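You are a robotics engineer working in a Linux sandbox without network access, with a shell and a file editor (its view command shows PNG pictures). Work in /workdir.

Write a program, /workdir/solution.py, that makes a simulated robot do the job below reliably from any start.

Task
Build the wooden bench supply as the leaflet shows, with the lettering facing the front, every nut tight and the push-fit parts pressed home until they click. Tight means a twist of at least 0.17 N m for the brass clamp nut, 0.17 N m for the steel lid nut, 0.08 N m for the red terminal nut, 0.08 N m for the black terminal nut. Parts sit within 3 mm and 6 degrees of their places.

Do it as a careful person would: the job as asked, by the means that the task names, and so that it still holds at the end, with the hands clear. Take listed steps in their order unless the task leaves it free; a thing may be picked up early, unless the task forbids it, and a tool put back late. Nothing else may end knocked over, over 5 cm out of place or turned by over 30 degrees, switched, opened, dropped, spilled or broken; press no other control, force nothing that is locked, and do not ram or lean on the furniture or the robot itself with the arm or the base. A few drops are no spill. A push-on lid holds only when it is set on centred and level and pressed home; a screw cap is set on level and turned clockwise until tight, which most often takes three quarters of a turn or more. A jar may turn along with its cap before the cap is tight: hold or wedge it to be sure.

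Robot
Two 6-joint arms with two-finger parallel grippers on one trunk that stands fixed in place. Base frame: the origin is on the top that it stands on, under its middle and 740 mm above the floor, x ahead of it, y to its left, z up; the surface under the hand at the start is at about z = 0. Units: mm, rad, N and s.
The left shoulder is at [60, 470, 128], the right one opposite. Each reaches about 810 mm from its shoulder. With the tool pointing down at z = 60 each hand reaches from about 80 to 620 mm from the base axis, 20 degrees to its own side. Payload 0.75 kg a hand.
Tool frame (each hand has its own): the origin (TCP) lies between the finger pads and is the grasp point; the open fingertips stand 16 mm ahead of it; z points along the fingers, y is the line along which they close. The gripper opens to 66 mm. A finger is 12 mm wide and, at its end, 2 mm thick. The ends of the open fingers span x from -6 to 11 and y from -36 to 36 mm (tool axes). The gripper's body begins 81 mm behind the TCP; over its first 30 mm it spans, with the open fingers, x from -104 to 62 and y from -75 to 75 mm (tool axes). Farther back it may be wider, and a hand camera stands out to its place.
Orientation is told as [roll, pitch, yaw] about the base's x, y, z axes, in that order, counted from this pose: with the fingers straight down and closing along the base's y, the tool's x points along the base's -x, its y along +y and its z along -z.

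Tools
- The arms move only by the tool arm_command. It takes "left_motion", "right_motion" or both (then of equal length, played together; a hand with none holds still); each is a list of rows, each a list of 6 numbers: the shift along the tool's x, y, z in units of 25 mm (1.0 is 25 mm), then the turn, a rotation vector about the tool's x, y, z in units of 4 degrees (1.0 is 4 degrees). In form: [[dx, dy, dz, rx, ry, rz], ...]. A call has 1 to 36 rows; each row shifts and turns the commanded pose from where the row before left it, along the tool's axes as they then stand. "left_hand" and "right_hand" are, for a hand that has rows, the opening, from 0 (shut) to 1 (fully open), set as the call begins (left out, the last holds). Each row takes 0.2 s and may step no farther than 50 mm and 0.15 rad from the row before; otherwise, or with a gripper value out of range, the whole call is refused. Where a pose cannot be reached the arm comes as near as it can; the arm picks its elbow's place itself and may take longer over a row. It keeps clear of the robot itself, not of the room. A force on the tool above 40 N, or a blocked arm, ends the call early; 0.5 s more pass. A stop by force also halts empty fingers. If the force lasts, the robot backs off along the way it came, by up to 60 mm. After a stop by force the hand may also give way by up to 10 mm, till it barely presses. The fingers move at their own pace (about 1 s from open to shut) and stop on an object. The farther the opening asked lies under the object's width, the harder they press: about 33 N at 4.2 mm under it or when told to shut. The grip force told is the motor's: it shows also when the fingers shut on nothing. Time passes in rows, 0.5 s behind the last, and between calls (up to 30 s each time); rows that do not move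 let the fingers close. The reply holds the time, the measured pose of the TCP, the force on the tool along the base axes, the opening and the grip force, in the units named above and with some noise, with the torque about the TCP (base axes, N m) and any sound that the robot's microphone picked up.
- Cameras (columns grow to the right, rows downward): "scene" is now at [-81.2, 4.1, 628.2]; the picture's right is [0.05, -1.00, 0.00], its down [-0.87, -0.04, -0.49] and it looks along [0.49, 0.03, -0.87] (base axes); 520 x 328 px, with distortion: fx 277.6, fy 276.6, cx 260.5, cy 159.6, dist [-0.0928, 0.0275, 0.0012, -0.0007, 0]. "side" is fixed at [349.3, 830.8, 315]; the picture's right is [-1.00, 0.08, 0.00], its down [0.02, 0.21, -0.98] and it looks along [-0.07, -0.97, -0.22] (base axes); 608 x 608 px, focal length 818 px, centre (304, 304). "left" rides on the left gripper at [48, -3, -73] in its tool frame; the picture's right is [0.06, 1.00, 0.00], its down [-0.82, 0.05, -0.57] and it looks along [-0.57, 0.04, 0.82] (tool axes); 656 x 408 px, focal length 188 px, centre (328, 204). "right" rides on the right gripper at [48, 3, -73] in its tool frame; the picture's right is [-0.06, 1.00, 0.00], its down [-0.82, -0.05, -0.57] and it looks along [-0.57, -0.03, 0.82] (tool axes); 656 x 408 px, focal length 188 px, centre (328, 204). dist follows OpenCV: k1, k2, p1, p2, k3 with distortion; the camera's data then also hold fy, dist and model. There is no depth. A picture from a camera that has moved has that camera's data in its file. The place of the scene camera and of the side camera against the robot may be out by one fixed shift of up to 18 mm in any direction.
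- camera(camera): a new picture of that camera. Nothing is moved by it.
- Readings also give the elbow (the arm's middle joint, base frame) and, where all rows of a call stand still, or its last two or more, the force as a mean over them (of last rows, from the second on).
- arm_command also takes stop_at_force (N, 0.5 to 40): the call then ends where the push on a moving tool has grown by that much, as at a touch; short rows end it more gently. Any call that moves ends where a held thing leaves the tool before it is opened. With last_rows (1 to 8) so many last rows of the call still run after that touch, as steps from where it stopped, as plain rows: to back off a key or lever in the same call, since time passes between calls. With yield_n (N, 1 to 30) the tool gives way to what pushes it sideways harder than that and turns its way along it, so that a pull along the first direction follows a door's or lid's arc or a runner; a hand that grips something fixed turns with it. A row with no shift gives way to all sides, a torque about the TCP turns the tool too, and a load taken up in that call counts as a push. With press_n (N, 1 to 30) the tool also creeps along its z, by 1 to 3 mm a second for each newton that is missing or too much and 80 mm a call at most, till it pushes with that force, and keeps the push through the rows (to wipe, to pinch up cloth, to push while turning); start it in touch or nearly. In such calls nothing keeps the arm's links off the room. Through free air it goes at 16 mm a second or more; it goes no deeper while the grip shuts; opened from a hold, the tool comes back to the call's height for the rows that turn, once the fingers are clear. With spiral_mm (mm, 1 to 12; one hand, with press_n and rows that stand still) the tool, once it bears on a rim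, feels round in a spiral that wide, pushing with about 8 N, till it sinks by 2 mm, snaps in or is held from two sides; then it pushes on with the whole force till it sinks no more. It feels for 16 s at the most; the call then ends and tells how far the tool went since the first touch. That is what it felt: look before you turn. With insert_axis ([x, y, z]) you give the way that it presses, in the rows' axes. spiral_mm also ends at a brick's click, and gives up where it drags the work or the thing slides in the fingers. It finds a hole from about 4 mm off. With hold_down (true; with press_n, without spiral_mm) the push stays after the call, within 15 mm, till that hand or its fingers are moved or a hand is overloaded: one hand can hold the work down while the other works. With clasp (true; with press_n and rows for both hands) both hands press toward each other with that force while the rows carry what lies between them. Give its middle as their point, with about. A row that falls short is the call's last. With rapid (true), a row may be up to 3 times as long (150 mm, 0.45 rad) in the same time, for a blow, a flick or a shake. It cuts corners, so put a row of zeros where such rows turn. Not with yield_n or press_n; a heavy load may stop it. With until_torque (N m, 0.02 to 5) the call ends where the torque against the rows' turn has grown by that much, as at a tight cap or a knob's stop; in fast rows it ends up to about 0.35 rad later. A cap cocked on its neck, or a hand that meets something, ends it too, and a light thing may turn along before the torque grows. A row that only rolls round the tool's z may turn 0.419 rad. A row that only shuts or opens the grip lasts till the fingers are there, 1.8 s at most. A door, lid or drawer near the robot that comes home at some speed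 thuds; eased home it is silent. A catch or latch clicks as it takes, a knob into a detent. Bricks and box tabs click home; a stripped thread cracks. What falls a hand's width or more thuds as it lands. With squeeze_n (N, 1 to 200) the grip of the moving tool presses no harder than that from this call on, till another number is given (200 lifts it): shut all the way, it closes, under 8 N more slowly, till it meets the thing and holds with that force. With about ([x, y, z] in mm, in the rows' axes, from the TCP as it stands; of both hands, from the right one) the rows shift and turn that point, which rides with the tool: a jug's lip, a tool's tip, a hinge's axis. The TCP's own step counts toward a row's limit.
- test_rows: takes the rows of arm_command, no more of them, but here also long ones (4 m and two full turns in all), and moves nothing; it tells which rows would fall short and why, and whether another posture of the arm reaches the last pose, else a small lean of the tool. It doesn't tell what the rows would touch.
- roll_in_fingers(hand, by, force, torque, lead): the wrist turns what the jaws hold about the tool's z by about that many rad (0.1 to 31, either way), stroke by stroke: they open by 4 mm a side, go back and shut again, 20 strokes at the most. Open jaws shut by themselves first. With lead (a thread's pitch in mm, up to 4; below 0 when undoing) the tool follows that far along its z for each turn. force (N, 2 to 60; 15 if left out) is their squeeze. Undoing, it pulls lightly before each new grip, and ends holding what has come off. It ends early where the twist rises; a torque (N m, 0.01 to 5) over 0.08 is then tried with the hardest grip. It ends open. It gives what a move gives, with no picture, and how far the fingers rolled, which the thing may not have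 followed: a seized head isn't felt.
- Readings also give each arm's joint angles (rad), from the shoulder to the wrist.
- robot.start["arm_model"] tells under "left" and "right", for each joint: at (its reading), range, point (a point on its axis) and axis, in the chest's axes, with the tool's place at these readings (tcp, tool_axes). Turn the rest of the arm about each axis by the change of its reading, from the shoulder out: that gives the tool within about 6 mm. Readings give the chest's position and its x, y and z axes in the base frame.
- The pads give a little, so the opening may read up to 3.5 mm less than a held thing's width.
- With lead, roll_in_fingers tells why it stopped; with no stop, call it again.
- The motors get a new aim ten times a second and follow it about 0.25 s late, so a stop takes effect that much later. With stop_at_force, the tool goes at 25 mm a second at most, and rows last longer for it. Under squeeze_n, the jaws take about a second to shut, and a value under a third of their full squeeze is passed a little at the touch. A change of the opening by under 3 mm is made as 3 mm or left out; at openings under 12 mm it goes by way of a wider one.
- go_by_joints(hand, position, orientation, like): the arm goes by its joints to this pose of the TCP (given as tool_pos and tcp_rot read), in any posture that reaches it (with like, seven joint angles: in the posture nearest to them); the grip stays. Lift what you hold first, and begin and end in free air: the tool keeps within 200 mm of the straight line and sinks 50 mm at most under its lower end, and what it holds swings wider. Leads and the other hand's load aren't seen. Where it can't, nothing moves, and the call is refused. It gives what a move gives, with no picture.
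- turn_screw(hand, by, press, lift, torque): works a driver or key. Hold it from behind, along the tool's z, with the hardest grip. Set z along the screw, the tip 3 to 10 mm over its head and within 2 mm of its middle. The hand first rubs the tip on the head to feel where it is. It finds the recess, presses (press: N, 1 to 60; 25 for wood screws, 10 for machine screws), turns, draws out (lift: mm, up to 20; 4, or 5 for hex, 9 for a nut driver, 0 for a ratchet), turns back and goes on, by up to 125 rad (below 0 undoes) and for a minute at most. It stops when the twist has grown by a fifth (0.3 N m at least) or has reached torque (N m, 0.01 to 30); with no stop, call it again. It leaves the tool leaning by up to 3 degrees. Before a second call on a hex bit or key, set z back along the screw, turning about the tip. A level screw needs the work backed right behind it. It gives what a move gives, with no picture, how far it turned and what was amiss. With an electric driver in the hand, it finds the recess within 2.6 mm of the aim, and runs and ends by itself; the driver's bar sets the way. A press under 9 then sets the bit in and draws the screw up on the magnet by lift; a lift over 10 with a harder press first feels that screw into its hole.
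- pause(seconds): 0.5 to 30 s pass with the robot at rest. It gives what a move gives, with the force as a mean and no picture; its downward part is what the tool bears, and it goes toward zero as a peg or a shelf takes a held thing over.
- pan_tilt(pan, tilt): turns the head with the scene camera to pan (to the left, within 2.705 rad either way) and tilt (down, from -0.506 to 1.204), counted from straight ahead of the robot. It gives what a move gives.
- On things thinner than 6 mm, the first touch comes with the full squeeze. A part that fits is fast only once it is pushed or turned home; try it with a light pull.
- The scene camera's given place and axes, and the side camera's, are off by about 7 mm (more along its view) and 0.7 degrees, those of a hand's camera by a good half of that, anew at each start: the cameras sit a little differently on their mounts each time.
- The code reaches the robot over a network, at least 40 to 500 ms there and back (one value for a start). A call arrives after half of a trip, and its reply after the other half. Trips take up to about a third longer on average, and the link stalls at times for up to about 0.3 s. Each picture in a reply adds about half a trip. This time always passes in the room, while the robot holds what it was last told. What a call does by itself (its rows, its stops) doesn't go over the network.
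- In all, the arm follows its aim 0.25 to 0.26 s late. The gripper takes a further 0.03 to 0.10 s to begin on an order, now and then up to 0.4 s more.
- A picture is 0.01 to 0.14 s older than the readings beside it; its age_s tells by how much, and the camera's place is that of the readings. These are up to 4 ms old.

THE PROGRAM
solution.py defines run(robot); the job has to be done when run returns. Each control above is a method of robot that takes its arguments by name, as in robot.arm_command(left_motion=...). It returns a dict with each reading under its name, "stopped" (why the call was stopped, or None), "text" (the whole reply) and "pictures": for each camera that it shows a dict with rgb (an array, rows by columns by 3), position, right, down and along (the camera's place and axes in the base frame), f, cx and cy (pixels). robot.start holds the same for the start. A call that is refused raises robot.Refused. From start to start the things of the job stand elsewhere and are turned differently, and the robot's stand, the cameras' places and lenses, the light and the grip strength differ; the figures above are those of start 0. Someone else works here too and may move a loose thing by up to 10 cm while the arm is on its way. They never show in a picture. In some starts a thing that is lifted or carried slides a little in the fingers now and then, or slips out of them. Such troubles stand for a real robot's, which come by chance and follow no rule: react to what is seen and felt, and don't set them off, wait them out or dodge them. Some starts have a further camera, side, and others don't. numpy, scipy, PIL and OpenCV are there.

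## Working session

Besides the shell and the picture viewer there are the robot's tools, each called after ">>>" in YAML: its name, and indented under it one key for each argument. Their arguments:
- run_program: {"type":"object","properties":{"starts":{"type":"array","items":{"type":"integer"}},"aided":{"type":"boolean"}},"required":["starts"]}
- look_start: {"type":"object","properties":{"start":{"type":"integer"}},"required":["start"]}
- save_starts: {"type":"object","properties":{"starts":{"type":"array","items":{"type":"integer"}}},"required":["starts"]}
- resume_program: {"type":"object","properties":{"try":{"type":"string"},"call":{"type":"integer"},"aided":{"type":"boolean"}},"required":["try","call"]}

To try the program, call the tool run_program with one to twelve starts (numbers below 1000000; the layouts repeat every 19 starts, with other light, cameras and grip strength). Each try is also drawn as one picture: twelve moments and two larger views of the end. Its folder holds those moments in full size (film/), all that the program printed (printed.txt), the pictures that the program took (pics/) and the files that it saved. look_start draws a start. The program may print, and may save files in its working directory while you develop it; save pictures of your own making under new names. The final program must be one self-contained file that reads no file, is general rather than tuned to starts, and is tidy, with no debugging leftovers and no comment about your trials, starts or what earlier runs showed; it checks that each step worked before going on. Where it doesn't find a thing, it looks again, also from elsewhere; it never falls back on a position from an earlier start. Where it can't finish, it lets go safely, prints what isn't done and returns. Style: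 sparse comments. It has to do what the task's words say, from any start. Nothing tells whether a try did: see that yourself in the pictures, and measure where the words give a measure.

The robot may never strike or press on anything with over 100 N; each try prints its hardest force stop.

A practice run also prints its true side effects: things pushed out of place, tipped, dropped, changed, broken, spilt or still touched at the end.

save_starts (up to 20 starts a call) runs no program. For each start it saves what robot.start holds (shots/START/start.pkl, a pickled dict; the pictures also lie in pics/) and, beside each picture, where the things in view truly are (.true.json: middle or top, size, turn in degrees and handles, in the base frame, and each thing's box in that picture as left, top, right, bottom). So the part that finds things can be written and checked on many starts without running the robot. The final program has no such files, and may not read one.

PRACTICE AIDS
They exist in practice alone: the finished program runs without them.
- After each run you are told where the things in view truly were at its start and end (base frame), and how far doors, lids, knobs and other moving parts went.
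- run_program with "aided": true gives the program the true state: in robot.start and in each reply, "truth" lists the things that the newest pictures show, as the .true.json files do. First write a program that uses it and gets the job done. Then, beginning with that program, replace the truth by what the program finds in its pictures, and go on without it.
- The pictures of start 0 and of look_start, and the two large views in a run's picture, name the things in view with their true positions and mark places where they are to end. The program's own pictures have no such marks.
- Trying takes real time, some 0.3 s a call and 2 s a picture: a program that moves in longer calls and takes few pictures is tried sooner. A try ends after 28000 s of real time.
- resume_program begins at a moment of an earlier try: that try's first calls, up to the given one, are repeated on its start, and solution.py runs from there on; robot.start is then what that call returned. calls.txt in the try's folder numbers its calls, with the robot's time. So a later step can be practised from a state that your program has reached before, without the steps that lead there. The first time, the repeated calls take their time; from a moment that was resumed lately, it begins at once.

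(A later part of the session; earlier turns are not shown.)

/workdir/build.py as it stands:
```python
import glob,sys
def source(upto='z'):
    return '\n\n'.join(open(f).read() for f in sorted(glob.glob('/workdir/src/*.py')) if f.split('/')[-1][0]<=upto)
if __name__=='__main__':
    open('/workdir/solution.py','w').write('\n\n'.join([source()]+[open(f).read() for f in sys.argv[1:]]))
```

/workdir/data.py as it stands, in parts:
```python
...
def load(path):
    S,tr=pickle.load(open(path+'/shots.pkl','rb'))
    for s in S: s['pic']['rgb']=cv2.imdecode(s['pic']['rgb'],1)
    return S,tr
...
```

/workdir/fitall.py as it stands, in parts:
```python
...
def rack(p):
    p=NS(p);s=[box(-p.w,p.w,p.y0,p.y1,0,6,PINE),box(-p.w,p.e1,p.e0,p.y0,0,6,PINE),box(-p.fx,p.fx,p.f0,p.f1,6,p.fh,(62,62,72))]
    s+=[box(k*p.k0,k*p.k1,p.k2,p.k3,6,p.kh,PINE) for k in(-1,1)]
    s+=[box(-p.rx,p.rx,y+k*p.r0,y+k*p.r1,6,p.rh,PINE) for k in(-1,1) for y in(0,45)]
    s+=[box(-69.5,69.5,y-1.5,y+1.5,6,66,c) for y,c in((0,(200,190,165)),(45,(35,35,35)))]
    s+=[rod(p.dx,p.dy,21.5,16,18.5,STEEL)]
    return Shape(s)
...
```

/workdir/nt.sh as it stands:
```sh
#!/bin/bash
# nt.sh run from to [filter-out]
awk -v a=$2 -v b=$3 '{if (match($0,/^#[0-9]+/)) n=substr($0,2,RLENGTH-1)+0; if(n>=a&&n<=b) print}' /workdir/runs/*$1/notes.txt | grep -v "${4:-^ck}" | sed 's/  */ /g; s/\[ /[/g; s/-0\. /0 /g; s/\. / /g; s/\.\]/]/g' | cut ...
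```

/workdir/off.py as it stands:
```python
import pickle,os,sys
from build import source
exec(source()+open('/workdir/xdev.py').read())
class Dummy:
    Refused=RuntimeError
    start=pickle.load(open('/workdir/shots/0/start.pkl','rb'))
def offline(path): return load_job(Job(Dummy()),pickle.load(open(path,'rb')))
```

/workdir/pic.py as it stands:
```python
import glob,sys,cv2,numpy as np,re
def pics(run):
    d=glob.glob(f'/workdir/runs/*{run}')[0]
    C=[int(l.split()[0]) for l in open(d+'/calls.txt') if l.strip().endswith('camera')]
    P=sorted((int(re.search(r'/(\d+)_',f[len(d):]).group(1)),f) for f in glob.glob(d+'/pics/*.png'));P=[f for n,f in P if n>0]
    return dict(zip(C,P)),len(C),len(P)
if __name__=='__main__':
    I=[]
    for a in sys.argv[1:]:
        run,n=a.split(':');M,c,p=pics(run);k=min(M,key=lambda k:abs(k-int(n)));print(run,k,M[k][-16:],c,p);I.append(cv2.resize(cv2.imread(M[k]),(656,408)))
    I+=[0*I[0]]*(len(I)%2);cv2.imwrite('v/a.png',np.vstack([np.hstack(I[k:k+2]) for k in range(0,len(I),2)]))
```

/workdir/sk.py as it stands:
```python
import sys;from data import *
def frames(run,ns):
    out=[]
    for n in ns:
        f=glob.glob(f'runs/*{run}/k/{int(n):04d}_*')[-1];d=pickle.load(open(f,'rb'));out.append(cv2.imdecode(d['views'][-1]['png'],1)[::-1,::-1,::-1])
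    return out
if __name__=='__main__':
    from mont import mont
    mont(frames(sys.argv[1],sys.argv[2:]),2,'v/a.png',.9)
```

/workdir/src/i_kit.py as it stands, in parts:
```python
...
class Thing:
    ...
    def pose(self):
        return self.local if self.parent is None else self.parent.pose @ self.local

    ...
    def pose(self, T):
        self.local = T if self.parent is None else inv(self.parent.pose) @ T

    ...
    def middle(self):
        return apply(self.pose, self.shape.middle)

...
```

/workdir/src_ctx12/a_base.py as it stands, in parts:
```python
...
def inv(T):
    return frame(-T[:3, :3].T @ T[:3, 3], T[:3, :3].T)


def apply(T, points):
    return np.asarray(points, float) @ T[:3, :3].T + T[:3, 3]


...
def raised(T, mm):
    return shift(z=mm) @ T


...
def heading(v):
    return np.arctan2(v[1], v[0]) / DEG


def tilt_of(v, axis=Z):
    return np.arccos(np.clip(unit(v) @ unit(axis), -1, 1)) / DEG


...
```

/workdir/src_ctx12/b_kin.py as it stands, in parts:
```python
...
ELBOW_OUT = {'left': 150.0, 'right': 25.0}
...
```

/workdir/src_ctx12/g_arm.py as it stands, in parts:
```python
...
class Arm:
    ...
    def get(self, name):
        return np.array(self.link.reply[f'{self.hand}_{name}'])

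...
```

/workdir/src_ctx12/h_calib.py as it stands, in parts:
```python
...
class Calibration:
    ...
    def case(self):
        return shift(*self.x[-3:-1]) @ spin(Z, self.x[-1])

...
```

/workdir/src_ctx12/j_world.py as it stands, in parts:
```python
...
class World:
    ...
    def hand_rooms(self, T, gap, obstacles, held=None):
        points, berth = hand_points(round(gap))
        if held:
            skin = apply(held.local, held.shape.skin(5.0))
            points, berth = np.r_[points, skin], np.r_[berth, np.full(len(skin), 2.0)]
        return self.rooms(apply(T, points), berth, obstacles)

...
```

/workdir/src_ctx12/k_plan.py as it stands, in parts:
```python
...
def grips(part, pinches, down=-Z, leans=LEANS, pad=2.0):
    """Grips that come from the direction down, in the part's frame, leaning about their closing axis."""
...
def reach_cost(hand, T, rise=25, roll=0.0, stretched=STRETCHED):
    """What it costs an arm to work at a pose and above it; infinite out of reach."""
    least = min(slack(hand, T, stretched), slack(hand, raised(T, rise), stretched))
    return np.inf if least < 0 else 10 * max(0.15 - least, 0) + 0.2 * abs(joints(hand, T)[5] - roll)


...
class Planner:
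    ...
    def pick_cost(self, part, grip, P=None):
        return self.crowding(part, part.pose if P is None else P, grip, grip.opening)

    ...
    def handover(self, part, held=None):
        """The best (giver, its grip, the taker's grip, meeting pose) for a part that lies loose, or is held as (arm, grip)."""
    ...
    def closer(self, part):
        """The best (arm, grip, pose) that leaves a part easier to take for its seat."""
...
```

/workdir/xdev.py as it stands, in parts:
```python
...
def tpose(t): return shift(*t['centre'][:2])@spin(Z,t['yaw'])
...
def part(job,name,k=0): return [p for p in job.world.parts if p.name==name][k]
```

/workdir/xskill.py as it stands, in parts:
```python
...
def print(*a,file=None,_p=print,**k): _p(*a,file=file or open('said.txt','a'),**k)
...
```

View /workdir/v/a.png

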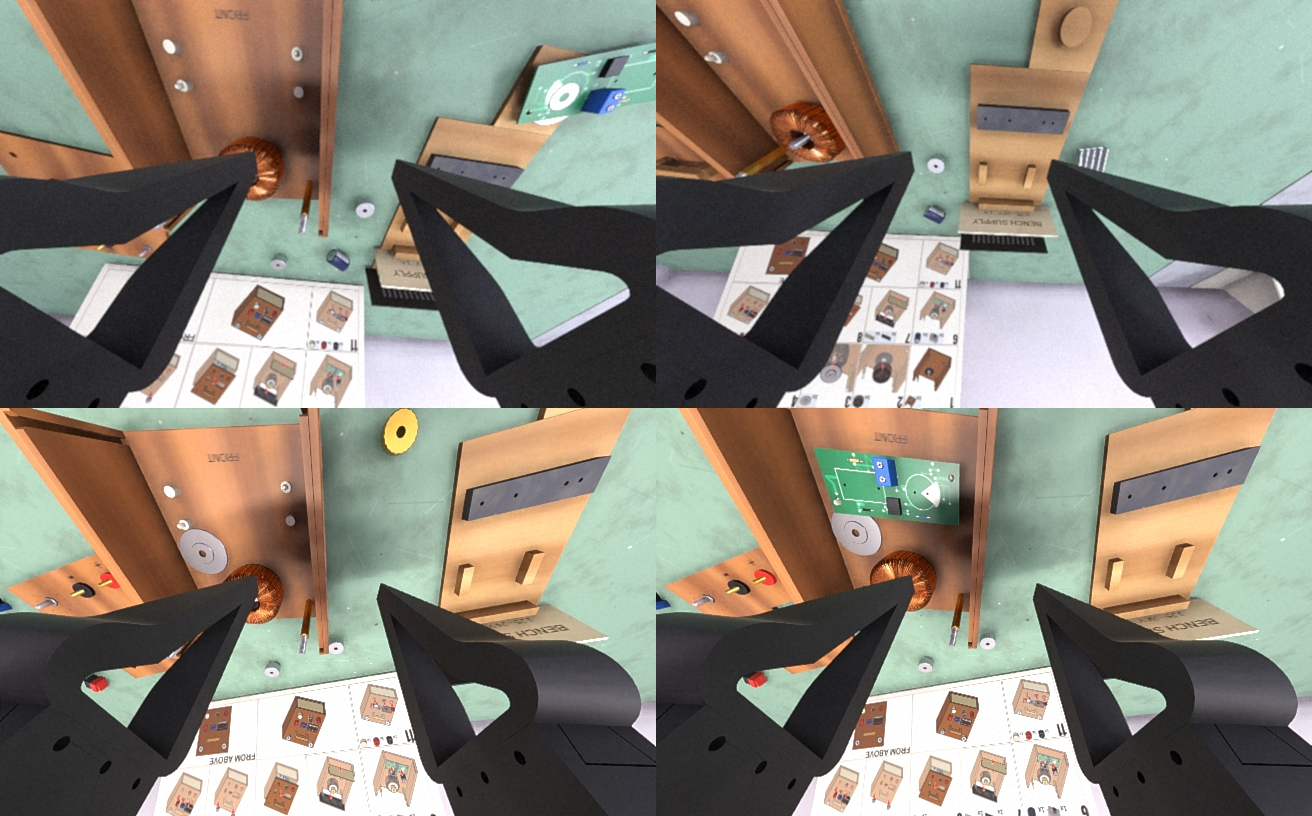

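```bash
cd /workdir; grep -n -i "disc\|board" runs/040_start132/printed.txt | cut -c1-260 | head; grep -n "def disc_solids" -A6 src/e_models.py; grep -n "def board_solids" -A10 src/e_models.py;  grep -n "def rack_solids" -A12 src/e_models.py; python3 - <<'E'
from data import *
import pickle
for n in (192,206,208,221):
    f=glob.glob(f'runs/040_start132/k/{n:04d}_*')[-1];d=pickle.load(open(f,'rb'))
    print(n,[(t['name'][:11],t['centre'],t['yaw'],t['tilt'],t['foot_top_z']) for t in d['truth'] if 'disc' in t['name'] or 'board' in t['name']])
for st in range(19):
    tr={}
    for f in sorted(glob.glob(f'shots/{st}/pics/*.true.json')):
        for t in json.load(open(f))['things']: tr[t['name']]=t
    a,b=tr.get('steel clamp disc'),tr.get('green regulator board')
    if a and b:
        d=np.array(a['centre'])-b['centre'];print(st,a['foot_top_z'],a['tilt'],b['foot_top_z'],b['tilt'],np.hypot(*d[:2]).round())
E
python3 sk.py 040_start132 192 206 208 221
```

```text
1:#321 disc Trouble 
3:#786 board Trouble 
136:def disc_solids():
137-    return [rod(0, 0, 21.6, 0, 2.2, STEEL, n=28), rod(0, 0, 9.6, 2.2, 4, STEEL, weight=0.5), decal(circle(0, 0, 3.1, 12), 4, HOLE)]
138-
139-
140-def rack_solids():
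141-    s = [box(-57.3, 57.3, -179, 60, 0, 6, PINE), box(-57, 2, -238, -179, 0, 6, PINE), box(-47.7, 47.7, -146.6, -122.7, 6, 16, FOAM),
142-         rod(-28, -209, 10, 6, 16, PINE, weight=0)]
80:def board_solids():
81-    a = np.linspace(-36, 36, 5) * DEG
82-    s = [box(-52, 52, -21, 21, -1.6, 0, GREEN), box(-4.8, 4.8, -18.7, -3.3, 0, 14, BLUE), box(-4.7, 4.7, 5.3, 16.8, 0, 4.9, BLACK),
83-         decal(np.r_[[(-22, 0)], np.c_[-22 - 15.3 * np.cos(a), 15.3 * np.sin(a)]], 0, WHITE)]
84-    s += [decal(circle(46 * k, 12 * k, 2.1, 10), 0, HOLE, weight=0.5) for k in SIDES]
85-    return s + [decal(circle(x, 0, 1, 8), 0, HOLE, 2, weight=0.5) for x in (-27, -17, 11, 37)]
86-
87-
88-def sink_solids():
89-    s = [box(-16, 16, -4, 0, 0, 30, STEEL), box(-5, 5, -8.5, -4, 3, 17, BLACK, weight=0.3)]
90-    s += [box(7.6 * k - 0.8, 7.6 * k + 0.8, 0, 8.7, 0, 30, STEEL) for k in range(-2, 3)]
140:def rack_solids():
141-    s = [box(-57.3, 57.3, -179, 60, 0, 6, PINE), box(-57, 2, -238, -179, 0, 6, PINE), box(-47.7, 47.7, -146.6, -122.7, 6, 16, FOAM),
142-         rod(-28, -209, 10, 6, 16, PINE, weight=0)]
143-    for k in SIDES:
144-        s += [box(27 * k, 36 * k, -76.6, -43, 6, 18, PINE)] + [box(-42.5, 42.5, y + 1.7 * k, y + 9 * k, 6, 22, PINE) for y in (0, 45)]
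145-    return s
146-
147-
148-def stand_solids():
149-    """The robot's own camera post and arm bases."""
150-    mast = Solid(np.c_[circle(0, 0, 24), [110] * 20], np.c_[circle(-170, 0, 24), [620] * 20], BLACK)
151-    return [mast, rod(0, 0, 50, 0, 45, BLACK), rod(0, 0, 36, 45, 110, BLACK),
152-            *(rod(60, 470 * k, r, 0, z, BLACK) for k in SIDES for r, z in ((108, 14), (75, 170)))]
192 [('steel clamp', [273.0, 271.0, 18.0], -90.0, 0, [16.0, 20.0]), ('green regul', [261.0, 292.0, 25.0], 109.0, 0, [17.0, 33.0])]
206 [('steel clamp', [271.0, 274.0, 41.0], -91.0, 0, [39.0, 43.0]), ('green regul', [259.0, 295.0, 49.0], 107.0, 0, [41.0, 57.0])]
208 [('steel clamp', [143.0, 221.0, 27.0], -90.0, 1, [25.0, 29.0]), ('green regul', [131.0, 242.0, 34.0], 108.0, 1, [26.0, 43.0])]
221 [('steel clamp', [138.0, 219.0, 2.0], -90.0, 0, [0.0, 4.0]), ('green regul', [126.0, 240.0, 9.0], 109.0, 0, [1.0, 17.0])]
0 [16.0, 20.0] 0 [0.0, 34.0] 12 315.0
1 [16.0, 20.0] 0 [17.0, 34.0] 1 18.0
2 [16.0, 20.0] 0 [0.0, 16.0] 0 140.0
3 [16.0, 20.0] 0 [0.0, 16.0] 0 124.0
4 [16.0, 20.0] 0 [0.0, 37.0] 11 349.0
5 [16.0, 20.0] 0 [0.0, 16.0] 0 111.0
6 [16.0, 20.0] 0 [0.0, 22.0] 3 174.0
7 [16.0, 20.0] 0 [0.0, 16.0] 0 116.0
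8 [16.0, 20.0] 0 [16.0, 32.0] 0 130.0
9 [16.0, 20.0] 0 [0.0, 16.0] 0 68.0
10 [16.0, 20.0] 0 [0.0, 16.0] 0 326.0
11 [16.0, 20.0] 0 [0.0, 16.0] 0 321.0
12 [16.0, 20.0] 0 [0.0, 16.0] 0 120.0
13 [15.0, 21.0] 2 [16.0, 35.0] 2 33.0
14 [16.0, 20.0] 0 [16.0, 32.0] 0 89.0
15 [16.0, 20.0] 0 [0.0, 16.0] 0 73.0
16 [16.0, 20.0] 0 [0.0, 16.0] 0 331.0
17 [16.0, 20.0] 0 [0.0, 16.0] 0 109.0
18 [16.0, 20.0] 0 [17.0, 33.0] 0 24.0
```

View /workdir/v/a.png

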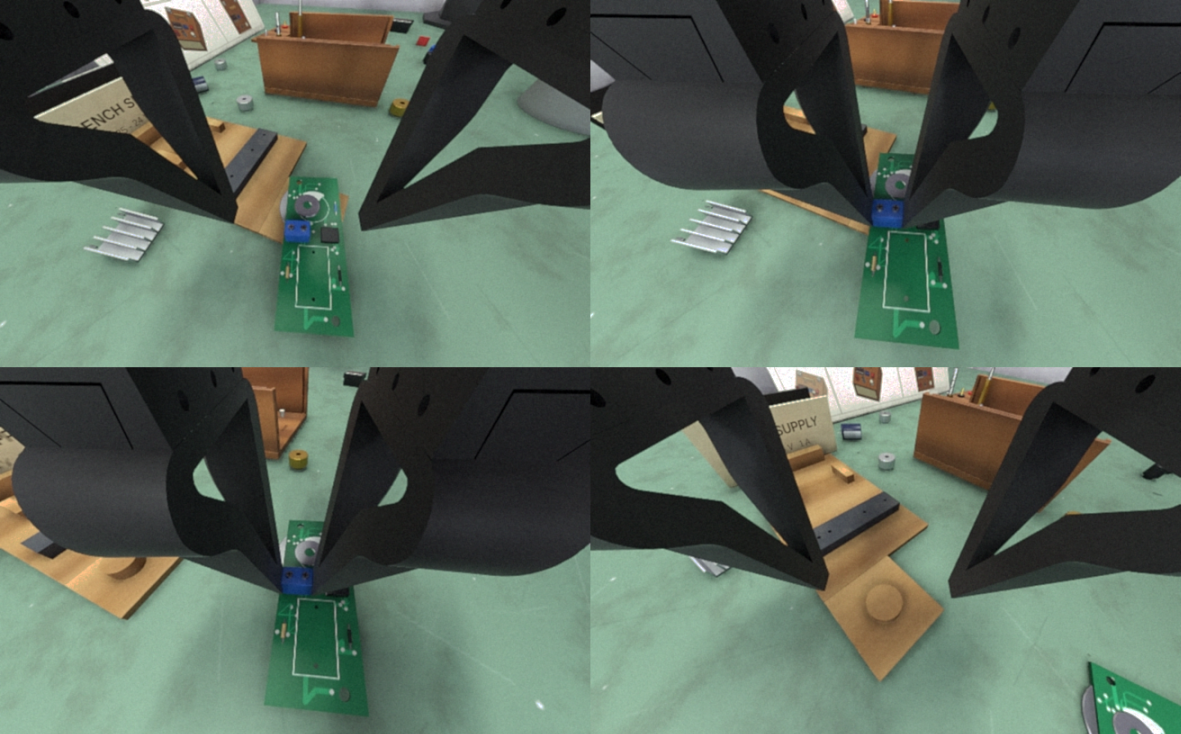

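```bash
cd /workdir; grep -n "def unwedge" -A45 src_ctx11/l_hands.py; grep -ln "unwedge\|wedge" e*.py; ls runs | tr '\n' ' ' | cut -c1-2500
```

```text
264:    def unwedge(self, disc, board, leeway):
265-        """Pulls the disc out of the board's edge, with one hand on each."""
266-        plan = self.planner.parting(disc, board)
267-        if not plan:
268-            raise Trouble('the disc is wedged in the board')
269-        giver, grip, taken, H = plan
270-        if self.fetch(board, giver, grip, leeway):
271-            disc.attach(giver, board.local @ inv(board.last_seen) @ disc.pose)
272-            self.rock_out(self.meet(giver, disc, taken, H))
273-
274-    def rock_out(self, arm):
275-        start = arm.pose
276-        for k in range(1, 9):
277-            arm.line(backed(start, 5 * k - 12) @ spin(X, 8 * (-1) ** k) @ shift(z=-12), 3.0, free=False)
278-
279-    def take(self, part):
280-        """Gets a part into a hand with a grip that can seat it, by way of the other hand or the table if need be."""
281-        planner = self.planner
282-        if not planner.finals(part, 1):
283-            raise Trouble(f'the seat of the {part.name} is out of reach')
284-        for leeway in range(2, 32, 3):
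285-            for arm in sorted(self.arms, key=lambda arm: arm.held is part):
286-                if arm.held is part and arm.hold in seat_grips(part):
287-                    return arm
288-                passing = arm.held is part and planner.handover(part, [(0, arm, arm.hold)])[1]
289-                if passing:
290-                    self.hand_over(*passing)
291-                    return self.other(arm)
292-                if arm.held:
293-                    self.stow(arm)
294-            if part.local is None:
295-                self.find(part)
296-            blockers = self.world.covers(part)
297-            direct = not blockers and planner.direct(part)[1]
298-            passing = not blockers and not direct and part.low and planner.handover(part)[1]
299-            if direct or passing:
300-                self.fetch(part, *(direct or passing[:2]), leeway)
301-            elif self.world.wedged(part):
302-                self.unwedge(part, self.world.part('board'), leeway)
303-            else:
304-                self.rearrange(part, blockers, leeway)
305-        raise Trouble(f'the {part.name} could not be taken')
306-
307-    def rearrange(self, part, blockers, leeway):
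308-        """Lays a part down anew, or else what is in its way."""
309-        moved, plan = part, not blockers and part.rests and self.planner.closer(part)[1]
e10.py
002_start1 003_start0 004_start0 005_start0 006_start0 007_start0 007_start16 008_start0 009_start0 010_start0 011_start0 012_start10 012_start13 012_start16 012_start2 012_start3 012_start8 013_start15 013_start7 014_start8 015_start13 015_start7 016_start7 017_start7 018_start7 019_start7 020_start7 021_start7 022_start7 023_start7 024_start7 025_start7 026_start7 027_start7 028_start19 028_start20 028_start23 028_start24 028_start25 028_start28 028_start30 028_start31 028_start33 028_start36 028_start37 029_start2 029_start7 029_start8 030_start8 031_start38 031_start39 031_start40 031_start41 031_start42 031_start43 031_start44 031_start45 031_start46 031_start47 031_start48 031_start49 032_start38 032_start39 032_start41 032_start42 032_start47 033_start50 033_start51 033_start52 033_start53 033_start54 033_start55 034_start50 034_start53 035_start57 035_start65 036_start76 036_start77 036_start78 036_start79 036_start80 036_start81 036_start82 036_start83 037_start89 037_start96 038_start114 038_start116 038_start117 038_start118 038_start119 038_start120 038_start121 038_start122 039_start114 040_start123 040_start124 040_start125 040_start126 040_start128 040_start129 040_start130 040_start131 040_start132 040_start136 040_start138 040_start139 
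```

```bash
cd /workdir; for r in 028_start20 028_start37 031_start39 033_start51 036_start77 037_start89 037_start96; do echo == $r; grep -i "disc" runs/$r/printed.txt | cut -c1-200 | head -4; [ -f runs/$r/sum.txt ] && head -4 runs/$r/sum.txt | cut -c1-120; done; ./nt.sh 037_start96 166 330 | head -40; cat e10.py
```

```text
== 028_start20
== 028_start37
== 031_start39
== 033_start51
== 036_start77
#235 disc Trouble 
#142 transformer  true -1 0 -0 yaw - tilt 0 80s
#184 disc TROUBLE no grip was found for the disc
#192 disc TROUBLE no grip was found for the disc
#200 disc TROUBLE no grip was found for the disc
== 037_start89
#156 Trouble the disc slipped out of the fingers 
== 037_start96
#142 Trouble the disc slipped out of the fingers 
def tr2(job):
    r=job.link.robot;r.camera(camera='scene');U={t['name'][:7]:t for t in r.truth if 'disc' in t['name'] or 'board' in t['name']}
    if len(U)<2: return list(U)
    a,b=U['steel c'],U['green r'];return '%.1f'%norm(np.array(a['centre'])-b['centre']),a['tilt'],b['tilt']
def rock_out(job,arm):
    save(job,'both');start=arm.pose;g=job.other(arm);g0=g.pose
    def rep(tag): note(N(),tag,'moved',g6(np.eye(4),inv(start)@arm.pose),'giver',g6(g0,g.pose)[:3],'F',(arm.get('ft_force')@arm.pose[:3,:3]).round(),'T',(arm.get('wrist_torque')@arm.pose[:3,:3]*100).round(),arm.get('finger_gap'),g.get('finger_gap'),tr2(job))
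    rep('clasped')
    for k in(1,2): arm.line(backed(start,4*k),3.0,free=False);rep('pull')
    for k in range(2,14):
        arm.line(backed(start,min(4*k,12+2*k)-12)@spin(X,min(4*k,20)*(-1)**k)@shift(z=-12),3.0,free=False);rep('rock');job.link.picture(arm.hand)
    arm.line(backed(start,60),4.0);rep('out')
Job.rock_out=rock_out
def run(robot):
    job=begin(robot);LIMIT[0]=time.time()+900
    p=job.world.parts[1];say('wedged',job.world.wedged(p),(inv(job.world.part('board').pose)@p.pose)[:3,3] if p.local is not None else None)
    try:
        arm=job.take(p);say('held',arm.hand);job.stow(arm);job.take(p);say('taken from the table')
    except Exception as e: say(N(),type(e).__name__,e,'' if isinstance(e,(Trouble,Overtime)) else traceback.format_exc()[-400:])
```

```bash
cd /workdir; for r in 037_start96 037_start89; do cut -c1-170 runs/$r/notes.txt | sed 's/  */ /g' | tail -14; done; ls runs/037_start96 runs/037_start96/pics | tail -25 | tr '\n' ' '; grep -n "def parting" -A22 src_ctx11/k_plan.py;  grep -n "def wedged" -A8 src_ctx11/j_world.py
```

```text
ck prep 97
#103 measure board True 0.67 [ 1. 0.2 0.9 0.9 -0.3 -0. ]
#114 hold 0.71 [ 1.2 -0.2 0.6 0.3 -0.5 -0.1] 14.8
#114 fetch board left True lean 2 [ 0. -0.2 -0.1 0.3 -1. -0.1]
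#116 hold 0.66 [-0. -0. 0. 0.2 -0.1 0. ] 14.8
ck both 127
#127 clasped moved [0. 0. 0. 0. 0. 0.] giver [0. 0. 0.] F [-3. 0. 0.] T [16. 9. 5.] 1.4 14.8 ('20.5', 50, 48)
#129 pull moved [ 1.4 0.1 -0.7 -0.1 0.3 0.1] giver [-1.3 -1.1 0. ] F [-3. 1. 5.] T [ 15. -14. 1.] 1.3 14.8 ('20.5', 50, 48)
#131 pull moved [ 2.1 0.6 -1.9 -0.2 0.7 0.1] giver [-1.9 -2. 0.8] F [-6. 3. 8.] T [ 16. -16. 8.] 1.4 14.8 ('20.5', 50, 49)
#133 rock moved [ 3.5 4. -4.2 7.4 0.4 -0.1] giver [-3.6 -3. 1.3] F [ 2. -1. 4.] T [-29. -18. 10.] 1.4 14.9 ('19.7', 53, 52)
#136 rock moved [ 4.5 0.4 -5.6 -12. 0.8 -0.9] giver [-5.1 -4.6 3. ] F [-1. 2. 6.] T [ 40. -12. -7.] 3.2 14.9 ('21.0', 50, 49)
#139 rock moved [ 5.7 7.6 -9.3 15.4 0.8 -0.3] giver [-6.1 -6.4 3.9] F [ 4. -1. 4.] T [-45. -5. 12.] 2.0 15.1 ('19.7', 56, 55)
#115 hold 0.70 [ 0. -0.1 -0. 0.4 0.1 0.1] 15.1
ck both 123
#123 clasped moved [0. 0. 0. 0. 0. 0.] giver [0. 0. 0.] F [ 2. 5. -4.] T [ -0. -15. -11.] 1.4 15.1 ('33.7', 53, 50)
#125 pull moved [-1.2 0.7 -1.9 -0.4 0. -0.2] giver [-2.4 -1.2 0.2] F [-1. -3. 3.] T [ 11. -6. -15.] 1.4 15.1 ('32.8', 53, 50)
#127 pull moved [-2.1 1.3 -3.7 -0.6 -0.1 -0. ] giver [-4.1 -2. 0.6] F [-1. -2. 4.] T [ 13. -8. -10.] 1.4 15.1 ('32.8', 53, 50)
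#129 rock moved [-1.8 3.1 -3. 7. -0.1 0.3] giver [-3.7 -1.9 0.6] F [-2. -5. 4.] T [-34. -5. -5.] 2.0 15.1 ('33.0', 50, 48)
#132 rock moved [ -2.9 -1.2 -8.3 -12.3 -0.2 0.1] giver [-6.8 -4.2 2. ] F [0. 7. 3.] T [34. -1. -2.] 2.8 15.1 ('32.6', 53, 50)
#135 rock moved [-2.9 5.5 -9.2 15.1 -0. 0.6] giver [-7.3 -4.9 2.7] F [-4. -3. 7.] T [-37. 3. 6.] 3.4 15.1 ('33.7', 50, 47)
#138 rock moved [ -2. -3. -15. -20.1 -0.3 -0.1] giver [-9.4 -6.6 5.4] F [-0. 6. 6.] T [45. -1. 0.] 3.9 15.4 ('32.9', 56, 53)
#141 rock moved [ -2.8 6. -15.2 19. -0.1 0.3] giver [-9.8 -6.7 5.4] F [-5. -4. 11.] T [-33. -5. 6.] 3.9 15.1 ('33.0', 51, 48)
#144 rock moved [ -2.7 -1.9 -19.2 -20.5 -0.3 -0.1] giver [-11. -7.9 6.6] F [-2. 7. 8.] T [36. -2. -5.] 3.4 15.1 ('33.0', 54, 51)
#147 rock moved [ -2.8 6.6 -19.2 19. 0. 0.3] giver [-10.1 -7.2 6.6] F [-4. -3. 12.] T [-30. 0. 2.] 3.1 15.1 ('34.0', 51, 49)
#150 rock moved [ -3. -1.9 -23.2 -20.4 -0.2 -0.2] giver [-12. -8.6 7.4] F [-1. 5. 7.] T [28. 2. -8.] 2.8 15.1 ('33.0', 53, 50)
#153 rock moved [ -3.3 6.9 -23.3 18.8 -0.2 0.2] giver [-11. -8. 7.2] F [-5. -3. 12.] T [-21. 1. 0.] 2.5 15.1 ('33.0', 52, 49)
137_left.png 140_left.json 140_left.png 143_right.json 143_right.png 145_right.json 145_right.png 153_scene.json 153_scene.png 155_scene.json 155_scene.png 157_scene.json 157_scene.png 159_scene.json 159_scene.png 160_right.json 160_right.png 162_scene.json 162_scene.png 163_right.json 163_right.png 165_scene.json 165_scene.png 166_right.json 166_right.png 164:    def parting(self, disc, board):
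165-        """The best (arm, its grip on the board, the other's grip on the disc, meeting pose) for pulling the two apart."""
166-        x, y, _ = (inv(board.pose) @ disc.pose)[:3, 3]
167-        out = board.pose[:3, 1] * y if abs(y) - 21 > abs(x) - 52 else board.pose[:3, 0] * x
168-        disc.pose = disc.pose @ spin(Z, heading(out @ disc.pose[:3, :3]))
169-        options = []
170-        for cost, arm, grip in self.picks(board, board.pose, grips(board, board.pinches), 12):
171-            given = copy.copy(grip)
172-            given.pose = inv(disc.pose) @ board.pose @ grip.pose
173-            cost += 3 * (1 - abs(given.pose[0, 1]))
174-            options += [(cost, arm, given, taken, grip) for taken in grips(disc, [((16.5, 0, 1.1), [Z], 2.2)], -X, (0,), 3.8)]
175-        best = cheapest(options, lambda *option: self.meeting(disc, *option[:3])[0])[1]
176-        return best and (best[0], best[3], best[2], self.meeting(disc, *best[:3])[1])
177-
178-    def spots(self, part):
179-        """Places on the table with room around a part."""
180-        grid = np.mgrid[90:430:20, -420:421:20, 10:11].reshape(3, -1).T.astype(float)
181-        room = np.min([shape.distance(apply(inv(T), grid), 150.0) for shape, T in self.world.placed(part)], 0) - part.shape.radius
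182-        room = np.minimum(room, 45) - 0.2 * np.maximum(norm(grid[:, None] - [shoulder(h) for h in SIDE], axis=2).min(1) - 480, 0)
183-        found = []
184-        for k in np.argsort(-room + 0.03 * np.abs(grid[:, 1])):
185-            if room[k] > 14 and len(found) < 24 and all(norm(grid[k] - p) > 45 for _, p in found):
186-                found.append((0.08 * (45 - room[k]), grid[k]))
73:    def wedged(self, part):
74-        """Whether this is the disc, with the board's edge caught on its hub."""
75-        board = self.part('board')
76-        if part.name != 'disc' or board.local is None:
77-            return False
78-        x, y, z = (inv(board.pose) @ part.pose)[:3, 3]
79-        return abs(x) < 60 and abs(y) < 29 and -5.2 < z < 0
80-
81-    @staticmethod
```

```bash
cd /workdir; python3 - <<'E'
from data import *
exec(open('xdev.py').read())
for st in (1,13,18):
    tr={}
    for f in sorted(glob.glob(f'shots/{st}/pics/*.true.json')):
        for t in json.load(open(f))['things']: tr[t['name']]=t
    a,b,p=tr.get('steel clamp disc'),tr.get('green regulator board'),tr.get('cream front panel')
    print(st,apply(inv(tpose(b)),a['centre']).round(1),b['centre'],b['yaw'],'rack',p['centre'],p['yaw'],apply(tpose(p),(0,-60,0)).round())
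from off import *
j=offline('runs/040_start132/ck_done0.pkl');W=j.world
print(W.rack.pose.round(2));b=W.part('board');d=W.part('disc');print((inv(b.pose)@d.pose)[:3,3])
E
grep -n "^ *20[4-9] \|^ *16[5-7] " runs/040_start132/calls.txt
```

```text
1 [  7.9 -16.6  18. ] [173.0, 269.0, 26.0] 94.0 rack [399.0, 258.0, 36.0] -88.0 [339. 256.   0.]
13 [-23.6 -22.4  18. ] [247.0, 243.0, 25.0] -1.0 rack [433.0, 193.0, 36.0] -90.0 [373. 193.   0.]
18 [-23.8  -4.5  18. ] [261.0, 292.0, 25.0] 109.0 rack [483.0, 244.0, 36.0] -90.0 [423. 244.   0.]
[[  0.    1.    0.  485.8]
 [ -1.    0.   -0.  243.4]
 [ -0.   -0.    1.    0.6]
 [  0.    0.    0.    1. ]]
[-23.7  -4.7  -2.9]
165:165 296.4 s arm_command
166:166 296.6 s camera
167:167 298.1 s arm_command
204:204 348.1 s arm_command
205:205 350.2 s arm_command
206:206 350.5 s camera
207:207 352.7 s arm_command
208:208 352.9 s camera
209:209 355.1 s arm_command
```

```bash
cd /workdir; ./nt.sh 040_start126 684 1000 | head -24; ls runs/040_start126/*.pkl; cat > t.py <<'E'
from off import *
j=offline('runs/040_start126/ck_done3.pkl');W=j.world;P=j.planner
print(W.case.pose[:3,3],heading(W.case.pose[:3,0]),ELBOW_OUT)
for t in W.things: print(t.name,None if t.local is None else (t.middle.round(),round(tilt_of(t.pose[:3,2]))),end='; ')
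print([s.low for t in W.things if t.name=='leaflet' for s in t.shape.solids])
p=W.part('capacitor');print(P.handover(p),P.closer(p))
G=grips(p,p.low,-p.pose[2,:3]);R=[(reach_cost(a.hand,p.pose@g.pose),a.hand,round(tilt_of((p.pose@g.pose)[:3,2],-Z)),P.pick_cost(p,g)) for a in j.arms for g in G if reach_cost(a.hand,p.pose@g.pose)<np.inf];print(R)
E
python3 t.py; python3 plan_all.py 12; python3 pic.py 040_start126:700 040_start126:830
```

```text
#684 track case 0.51 n1422 [0 0.4 0 -0.1 0.2 -0.1]
#684 inspect 0.53 [0.3 -0.3 0.6 -0.2 1.4 -0.2] true 0 -0 0 yaw -1 tilt 1
== #684 board true 0 -0 0 yaw -1 tilt 1 108s
#727 TROUBLE the heat sink was not found
#774 TROUBLE the heat sink was not found
#821 find done
#827 track case 0.50 n1287 [-0.8 0.7 -0.7 0 -0.1 0.1]
 ! case moved [-2 -12 7] by call 835
#840 track case 0.54 n609 [-1.2 -1.4 1 -1.2 -0.4 -1 ]
#840 TROUBLE no grip was found for the heat sink
#854 find done
#854 TROUBLE no grip was found for the heat sink
#868 find done
#868 TROUBLE no grip was found for the heat sink
#882 find done
#882 TROUBLE no grip was found for the heat sink
#896 find done
#896 TROUBLE no grip was found for the heat sink
#902 TROUBLE no grip was found for the capacitor
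#916 find done
#921 measure disc True 0.51 [12.6 -2.7 -7.6 0 0 0 ]
#921 fetch disc left False lean 0 
#921 TROUBLE no grip was found for the capacitor
#935 find done
runs/040_start126/ck_done0.pkl
runs/040_start126/ck_done2.pkl
runs/040_start126/ck_done3.pkl
runs/040_start126/ck_held0.pkl
runs/040_start126/ck_held1.pkl
runs/040_start126/ck_held2.pkl
runs/040_start126/ck_held3.pkl
runs/040_start126/ck_prep.pkl
runs/040_start126/rec.pkl
[339.   60.5   0.5] -115.04879440975989 {'left': 150.0, 'right': np.float64(28.0)}
case (array([339.,  61.,  47.]), 0); transformer (array([377.,  43.,  28.]), 0); disc None; brass nut (array([377.,  43.,  55.]), 0); board (array([306.,  76.,  29.]), 0); heat sink None; capacitor (array([629., 222.,  10.]), 90); back panel (array([532., 288.,  36.]), 1); front panel (array([487., 288.,  37.]), 1); lid (array([ 405., -167.,   18.]), 0); lid nut (array([492.,  94.,   8.]), 0); lid nut (array([522., -11.,   7.]), 0); outlet (array([ 335., -290.,    8.]), 79); voltmeter (array([ 131., -280.,   12.]), 0); switch (array([ 488., -303.,    9.]), 82); red nut (array([179., -34.,  11.]), 0); black nut (array([ 195., -145.,   12.]), 0); knob (array([  88., -125.,    9.]), 0); rack (array([396., 288.,  10.]), 1); stand (array([-13.,   0., 310.]), 0); leaflet (array([680., -21., 150.]), 0); [array([[ 580., -236.,    0.],
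       [ 780., -236.,    0.],
       [ 780.,  194.,    0.],
       [ 580.,  194.,    0.]])]
None (inf, None)
[(np.float64(0.21035428047674107), 'left', 15, inf), (np.float64(0.2326293691356212), 'left', 22, inf), (np.float64(0.26063868007427676), 'left', 29, inf), (np.float64(0.29342609229879985), 'left', 35, inf), (np.float64(0.3289045385912889), 'left', 42, inf), (np.float64(1.837237628272484), 'left', 9, inf), (np.float64(0.41630767694448334), 'left', 15, inf), (np.float64(0.39370504573508613), 'left', 22, inf), (np.float64(0.36540583617415257), 'left', 29, inf), (np.float64(0.3324201009372034), 'left', 35, inf), (np.float64(0.2968971652906403), 'left', 42, inf), (np.float64(0.45395544074780314), 'left', 36, inf), (np.float64(0.2749375371865021), 'left', 43, inf), (np.float64(0.3755839918280721), 'left', 36, inf), (np.float64(0.3508014754373263), 'left', 43, inf)]
12 strain 37 -> 0 [-21. -21.  -8.] tran:l0 disc:l1 bras:l0 boar:l1 heat:Hl0 capa:Hl0 back:l2 fron:l0 lid:r2 lid :l1 lid :Ur3r0 outl:Ur4l2 volt:Ur4l2 swit:Ur3l2 knob:r0 14s
040_start126 699 ics/757_left.png 264 264
040_start126 827 ics/888_left.png 264 264
```

View /workdir/v/a.png

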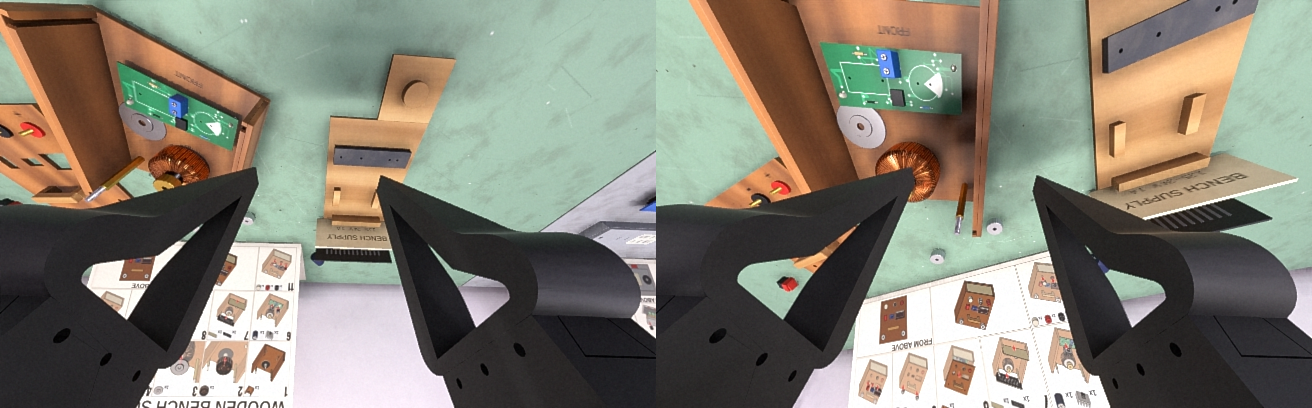

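```bash
cd /workdir; grep -i "capac\|heat s" runs/040_start126/printed.txt | cut -c1-200 | head -5; cat > t.py <<'E'
from off import *
import json,glob
j=offline('runs/040_start126/ck_done3.pkl');W=j.world;P=j.planner
tr={}
for f in sorted(glob.glob(f'shots/12/pics/*.true.json')):
    for t in json.load(open(f))['things']: tr[t['name']]=t
print([(t['name'],t['centre'],t['yaw']) for t in tr.values() if 'sink' in t['name'] or 'capac' in t['name']])
p=W.part('capacitor');print(p.pose.round(2))
names=[t.name for t in W.things if t.local is not None and t is not p]
for g in grips(p,p.low+p.pinches,-p.pose[2,:3]):
    T=p.pose@g.pose
    if reach_cost('left',T)<np.inf:
        r={t.name:round(min(W.hand_rooms(raised(T,z),g.opening,[(t.shape,t.pose)])[1:].min(initial=99) for z in (0,12,30,60)),1) for t in W.things if t.local is not None and t is not p}
        print(round(tilt_of(T[:3,2],-Z)),T[:3,0].round(2),W.hand_rooms(T,g.opening,[]).round(1),{k:float(v) for k,v in r.items() if v<8})
E
python3 t.py | head -24; python3 - <<'E'
import cv2,numpy as np
cv2.imwrite('v/a.png',np.hstack([cv2.resize(cv2.imread(f),(608,384)) if 'scene' in f else cv2.imread(f)[100:484] for f in sorted(__import__('glob').glob('shots/12/pics/*_s*.png'))]))
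E
```

```text
#899 heat sink Trouble 
#994 capacitor Trouble 
[('blue smoothing capacitor', [622.0, 215.0, 11.0], 120.0), ('finned heat sink', [593.0, 279.0, 9.0], 32.0)]
[[ -0.5  -0.1   0.9 617.7]
 [  0.9   0.1   0.5 215.9]
 [ -0.1   1.   -0.    9.5]
 [  0.    0.    0.    1. ]]
15 [-0.8 -0.5 -0.2] [1.2] {'leaflet': -24.1}
22 [-0.8 -0.5 -0.4] [0.6] {'leaflet': -18.9}
29 [-0.7 -0.5 -0.5] [0.1] {'back panel': 1.7, 'leaflet': -18.9}
35 [-0.7 -0.5 -0.6] [-0.4] {'back panel': -3.8, 'leaflet': -19.4}
42 [-0.6 -0.4 -0.7] [-0.7] {'back panel': -4.7, 'front panel': 6.2, 'leaflet': -19.7}
9 [0.8 0.5 0.1] [2.4] {'leaflet': -30.5}
15 [0.8 0.5 0.2] [2.1] {'leaflet': -21.6}
22 [0.8 0.5 0.4] [1.9] {'back panel': 7.0, 'leaflet': -18.8}
29 [0.7 0.5 0.5] [1.7] {'back panel': 0.7, 'leaflet': -18.8}
35 [0.7 0.5 0.6] [1.7] {'back panel': -5.5, 'leaflet': -19.6}
42 [0.6 0.4 0.7] [1.7] {'back panel': -5.7, 'front panel': 3.8, 'leaflet': -20.7}
36 [-0.8 -0.3 -0.6] [-1.1] {'leaflet': -27.8}
43 [-0.7 -0.3 -0.7] [-1.4] {'back panel': 0.8, 'leaflet': -27.4}
36 [0.8 0.3 0.6] [0.9] {'back panel': 6.8, 'leaflet': -29.2}
43 [0.7 0.3 0.7] [0.9] {'back panel': -1.8, 'leaflet': -27.2}
15 [-0.8 -0.5 -0.2] [1.2] {'leaflet': -31.1}
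22 [-0.8 -0.5 -0.4] [0.6] {'leaflet': -28.6}
29 [-0.7 -0.5 -0.5] [0.] {'back panel': 5.0, 'leaflet': -21.5}
35 [-0.7 -0.5 -0.6] [-0.4] {'back panel': -1.8, 'leaflet': -21.6}
```

View /workdir/v/a.png

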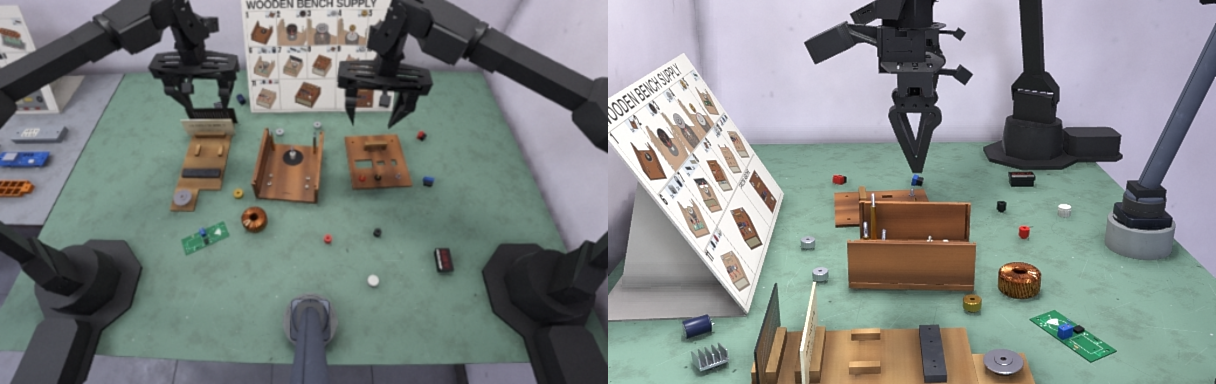

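```bash
cd /workdir; python3 - <<'E'
import json,glob,numpy as np
f=[f for f in glob.glob('shots/12/pics/*side.json')][0];c=json.load(open(f));print({k:c[k] for k in c if k!='rgb'})
P=np.array(c['position'])
def ray(u,v): return np.array(c['along'])+(u-c['cx'])/c['f']*np.array(c['right'])+(v-c['cy'])/c['f']*np.array(c['down'])
def hit(u,v,k,val): d=ray(u,v);return (P+d*(val-P[k])/d[k]).round()
a=hit(139,412,2,0);b=hit(175,305,2,0);print(a,b,hit(75,155,1,b[1]),hit(0,260,1,a[1]),'stand',hit(0,418,2,0),hit(120,412,2,0))
E
python3 - <<'E'
import pickle,glob,numpy as np
for d in sorted(glob.glob('/workdir/runs/0[34][80]_*/ck_prep.pkl')):
    k=pickle.load(open(d,'rb'));l=k['leaflet'][0][0];print(d[14:26],l[:,0].min(),l[:,1].min(),l[:,1].max(),end=' | ')
E
python3 - <<'E'
from data import *
for st in range(19):
    tr={}
    for f in sorted(glob.glob(f'shots/{st}/pics/*.true.json')):
        for t in json.load(open(f))['things']: tr[t['name'],tuple(t['centre'])]=t
    print(st,[(t['name'].split()[-1],int(t['centre'][0]),int(t['centre'][1])) for t in tr.values() if t['centre'][0]>520 and 'panel' not in t['name']], [ (int(t['centre'][0]),int(t['centre'][1])) for t in tr.values() if 'back' in t['name']])
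E
```

```text
{'position': [401.1, 884.6, 437.8], 'right': [-0.9985, 0.0553, 0.0], 'down': [0.0203, 0.367, -0.93], 'along': [-0.0515, -0.9286, -0.3676], 'f': 638.2, 'cx': 304.0, 'cy': 304.0, 'age_s': 0.052}
[576. 150.   0.] [ 579. -230.    0.] [ 727. -230.  276.] [718. 150. 210.] stand [752. 155.   0.] [601. 149.   0.]
038_start114 532.0 -302.0 124.0 | 038_start116 584.0 -340.0 90.0 | 038_start117 580.0 -208.0 214.0 | 038_start118 556.0 -374.0 46.0 | 038_start119 530.0 -296.0 146.0 | 038_start120 568.0 -384.0 40.0 | 038_start121 524.0 -344.0 80.0 | 038_start122 524.0 -426.0 6.0 | 040_start123 482.0 -344.0 88.0 | 040_start124 580.0 -322.0 106.0 | 040_start125 486.0 -336.0 98.0 | 040_start126 580.0 -236.0 194.0 | 040_start128 556.0 -394.0 32.0 | 040_start129 580.0 -248.0 186.0 | 040_start130 510.0 -344.0 86.0 | 040_start131 564.0 -236.0 166.0 | 040_start132 586.0 -240.0 188.0 | 040_start136 580.0 -208.0 216.0 | 040_start138 530.0 -294.0 144.0 | 040_start139 568.0 -382.0 40.0 | 0 [] [(478, 193)]
1 [] [(444, 259)]
2 [('knob', 525, -109)] [(528, 144)]
3 [] [(531, 272)]
4 [] [(528, 143)]
5 [] [(490, 180)]
6 [('nut', 531, -51)] [(523, 158)]
7 [] [(501, 173)]
8 [('capacitor', 551, 118)] [(458, 142)]
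9 [] [(435, 193)]
10 [('board', 599, 181)] [(528, 144)]
11 [] [(428, 143)]
12 [('capacitor', 622, 215), ('sink', 593, 279)] [(527, 282)]
13 [] [(478, 193)]
14 [] [(534, 155)]
15 [] [(545, 261)]
16 [('board', 553, 250)] [(478, 194)]
17 [('nut', 525, -16), ('outlet', 529, 41)] [(528, 244)]
18 [('nut', 531, 39)] [(528, 244)]
```

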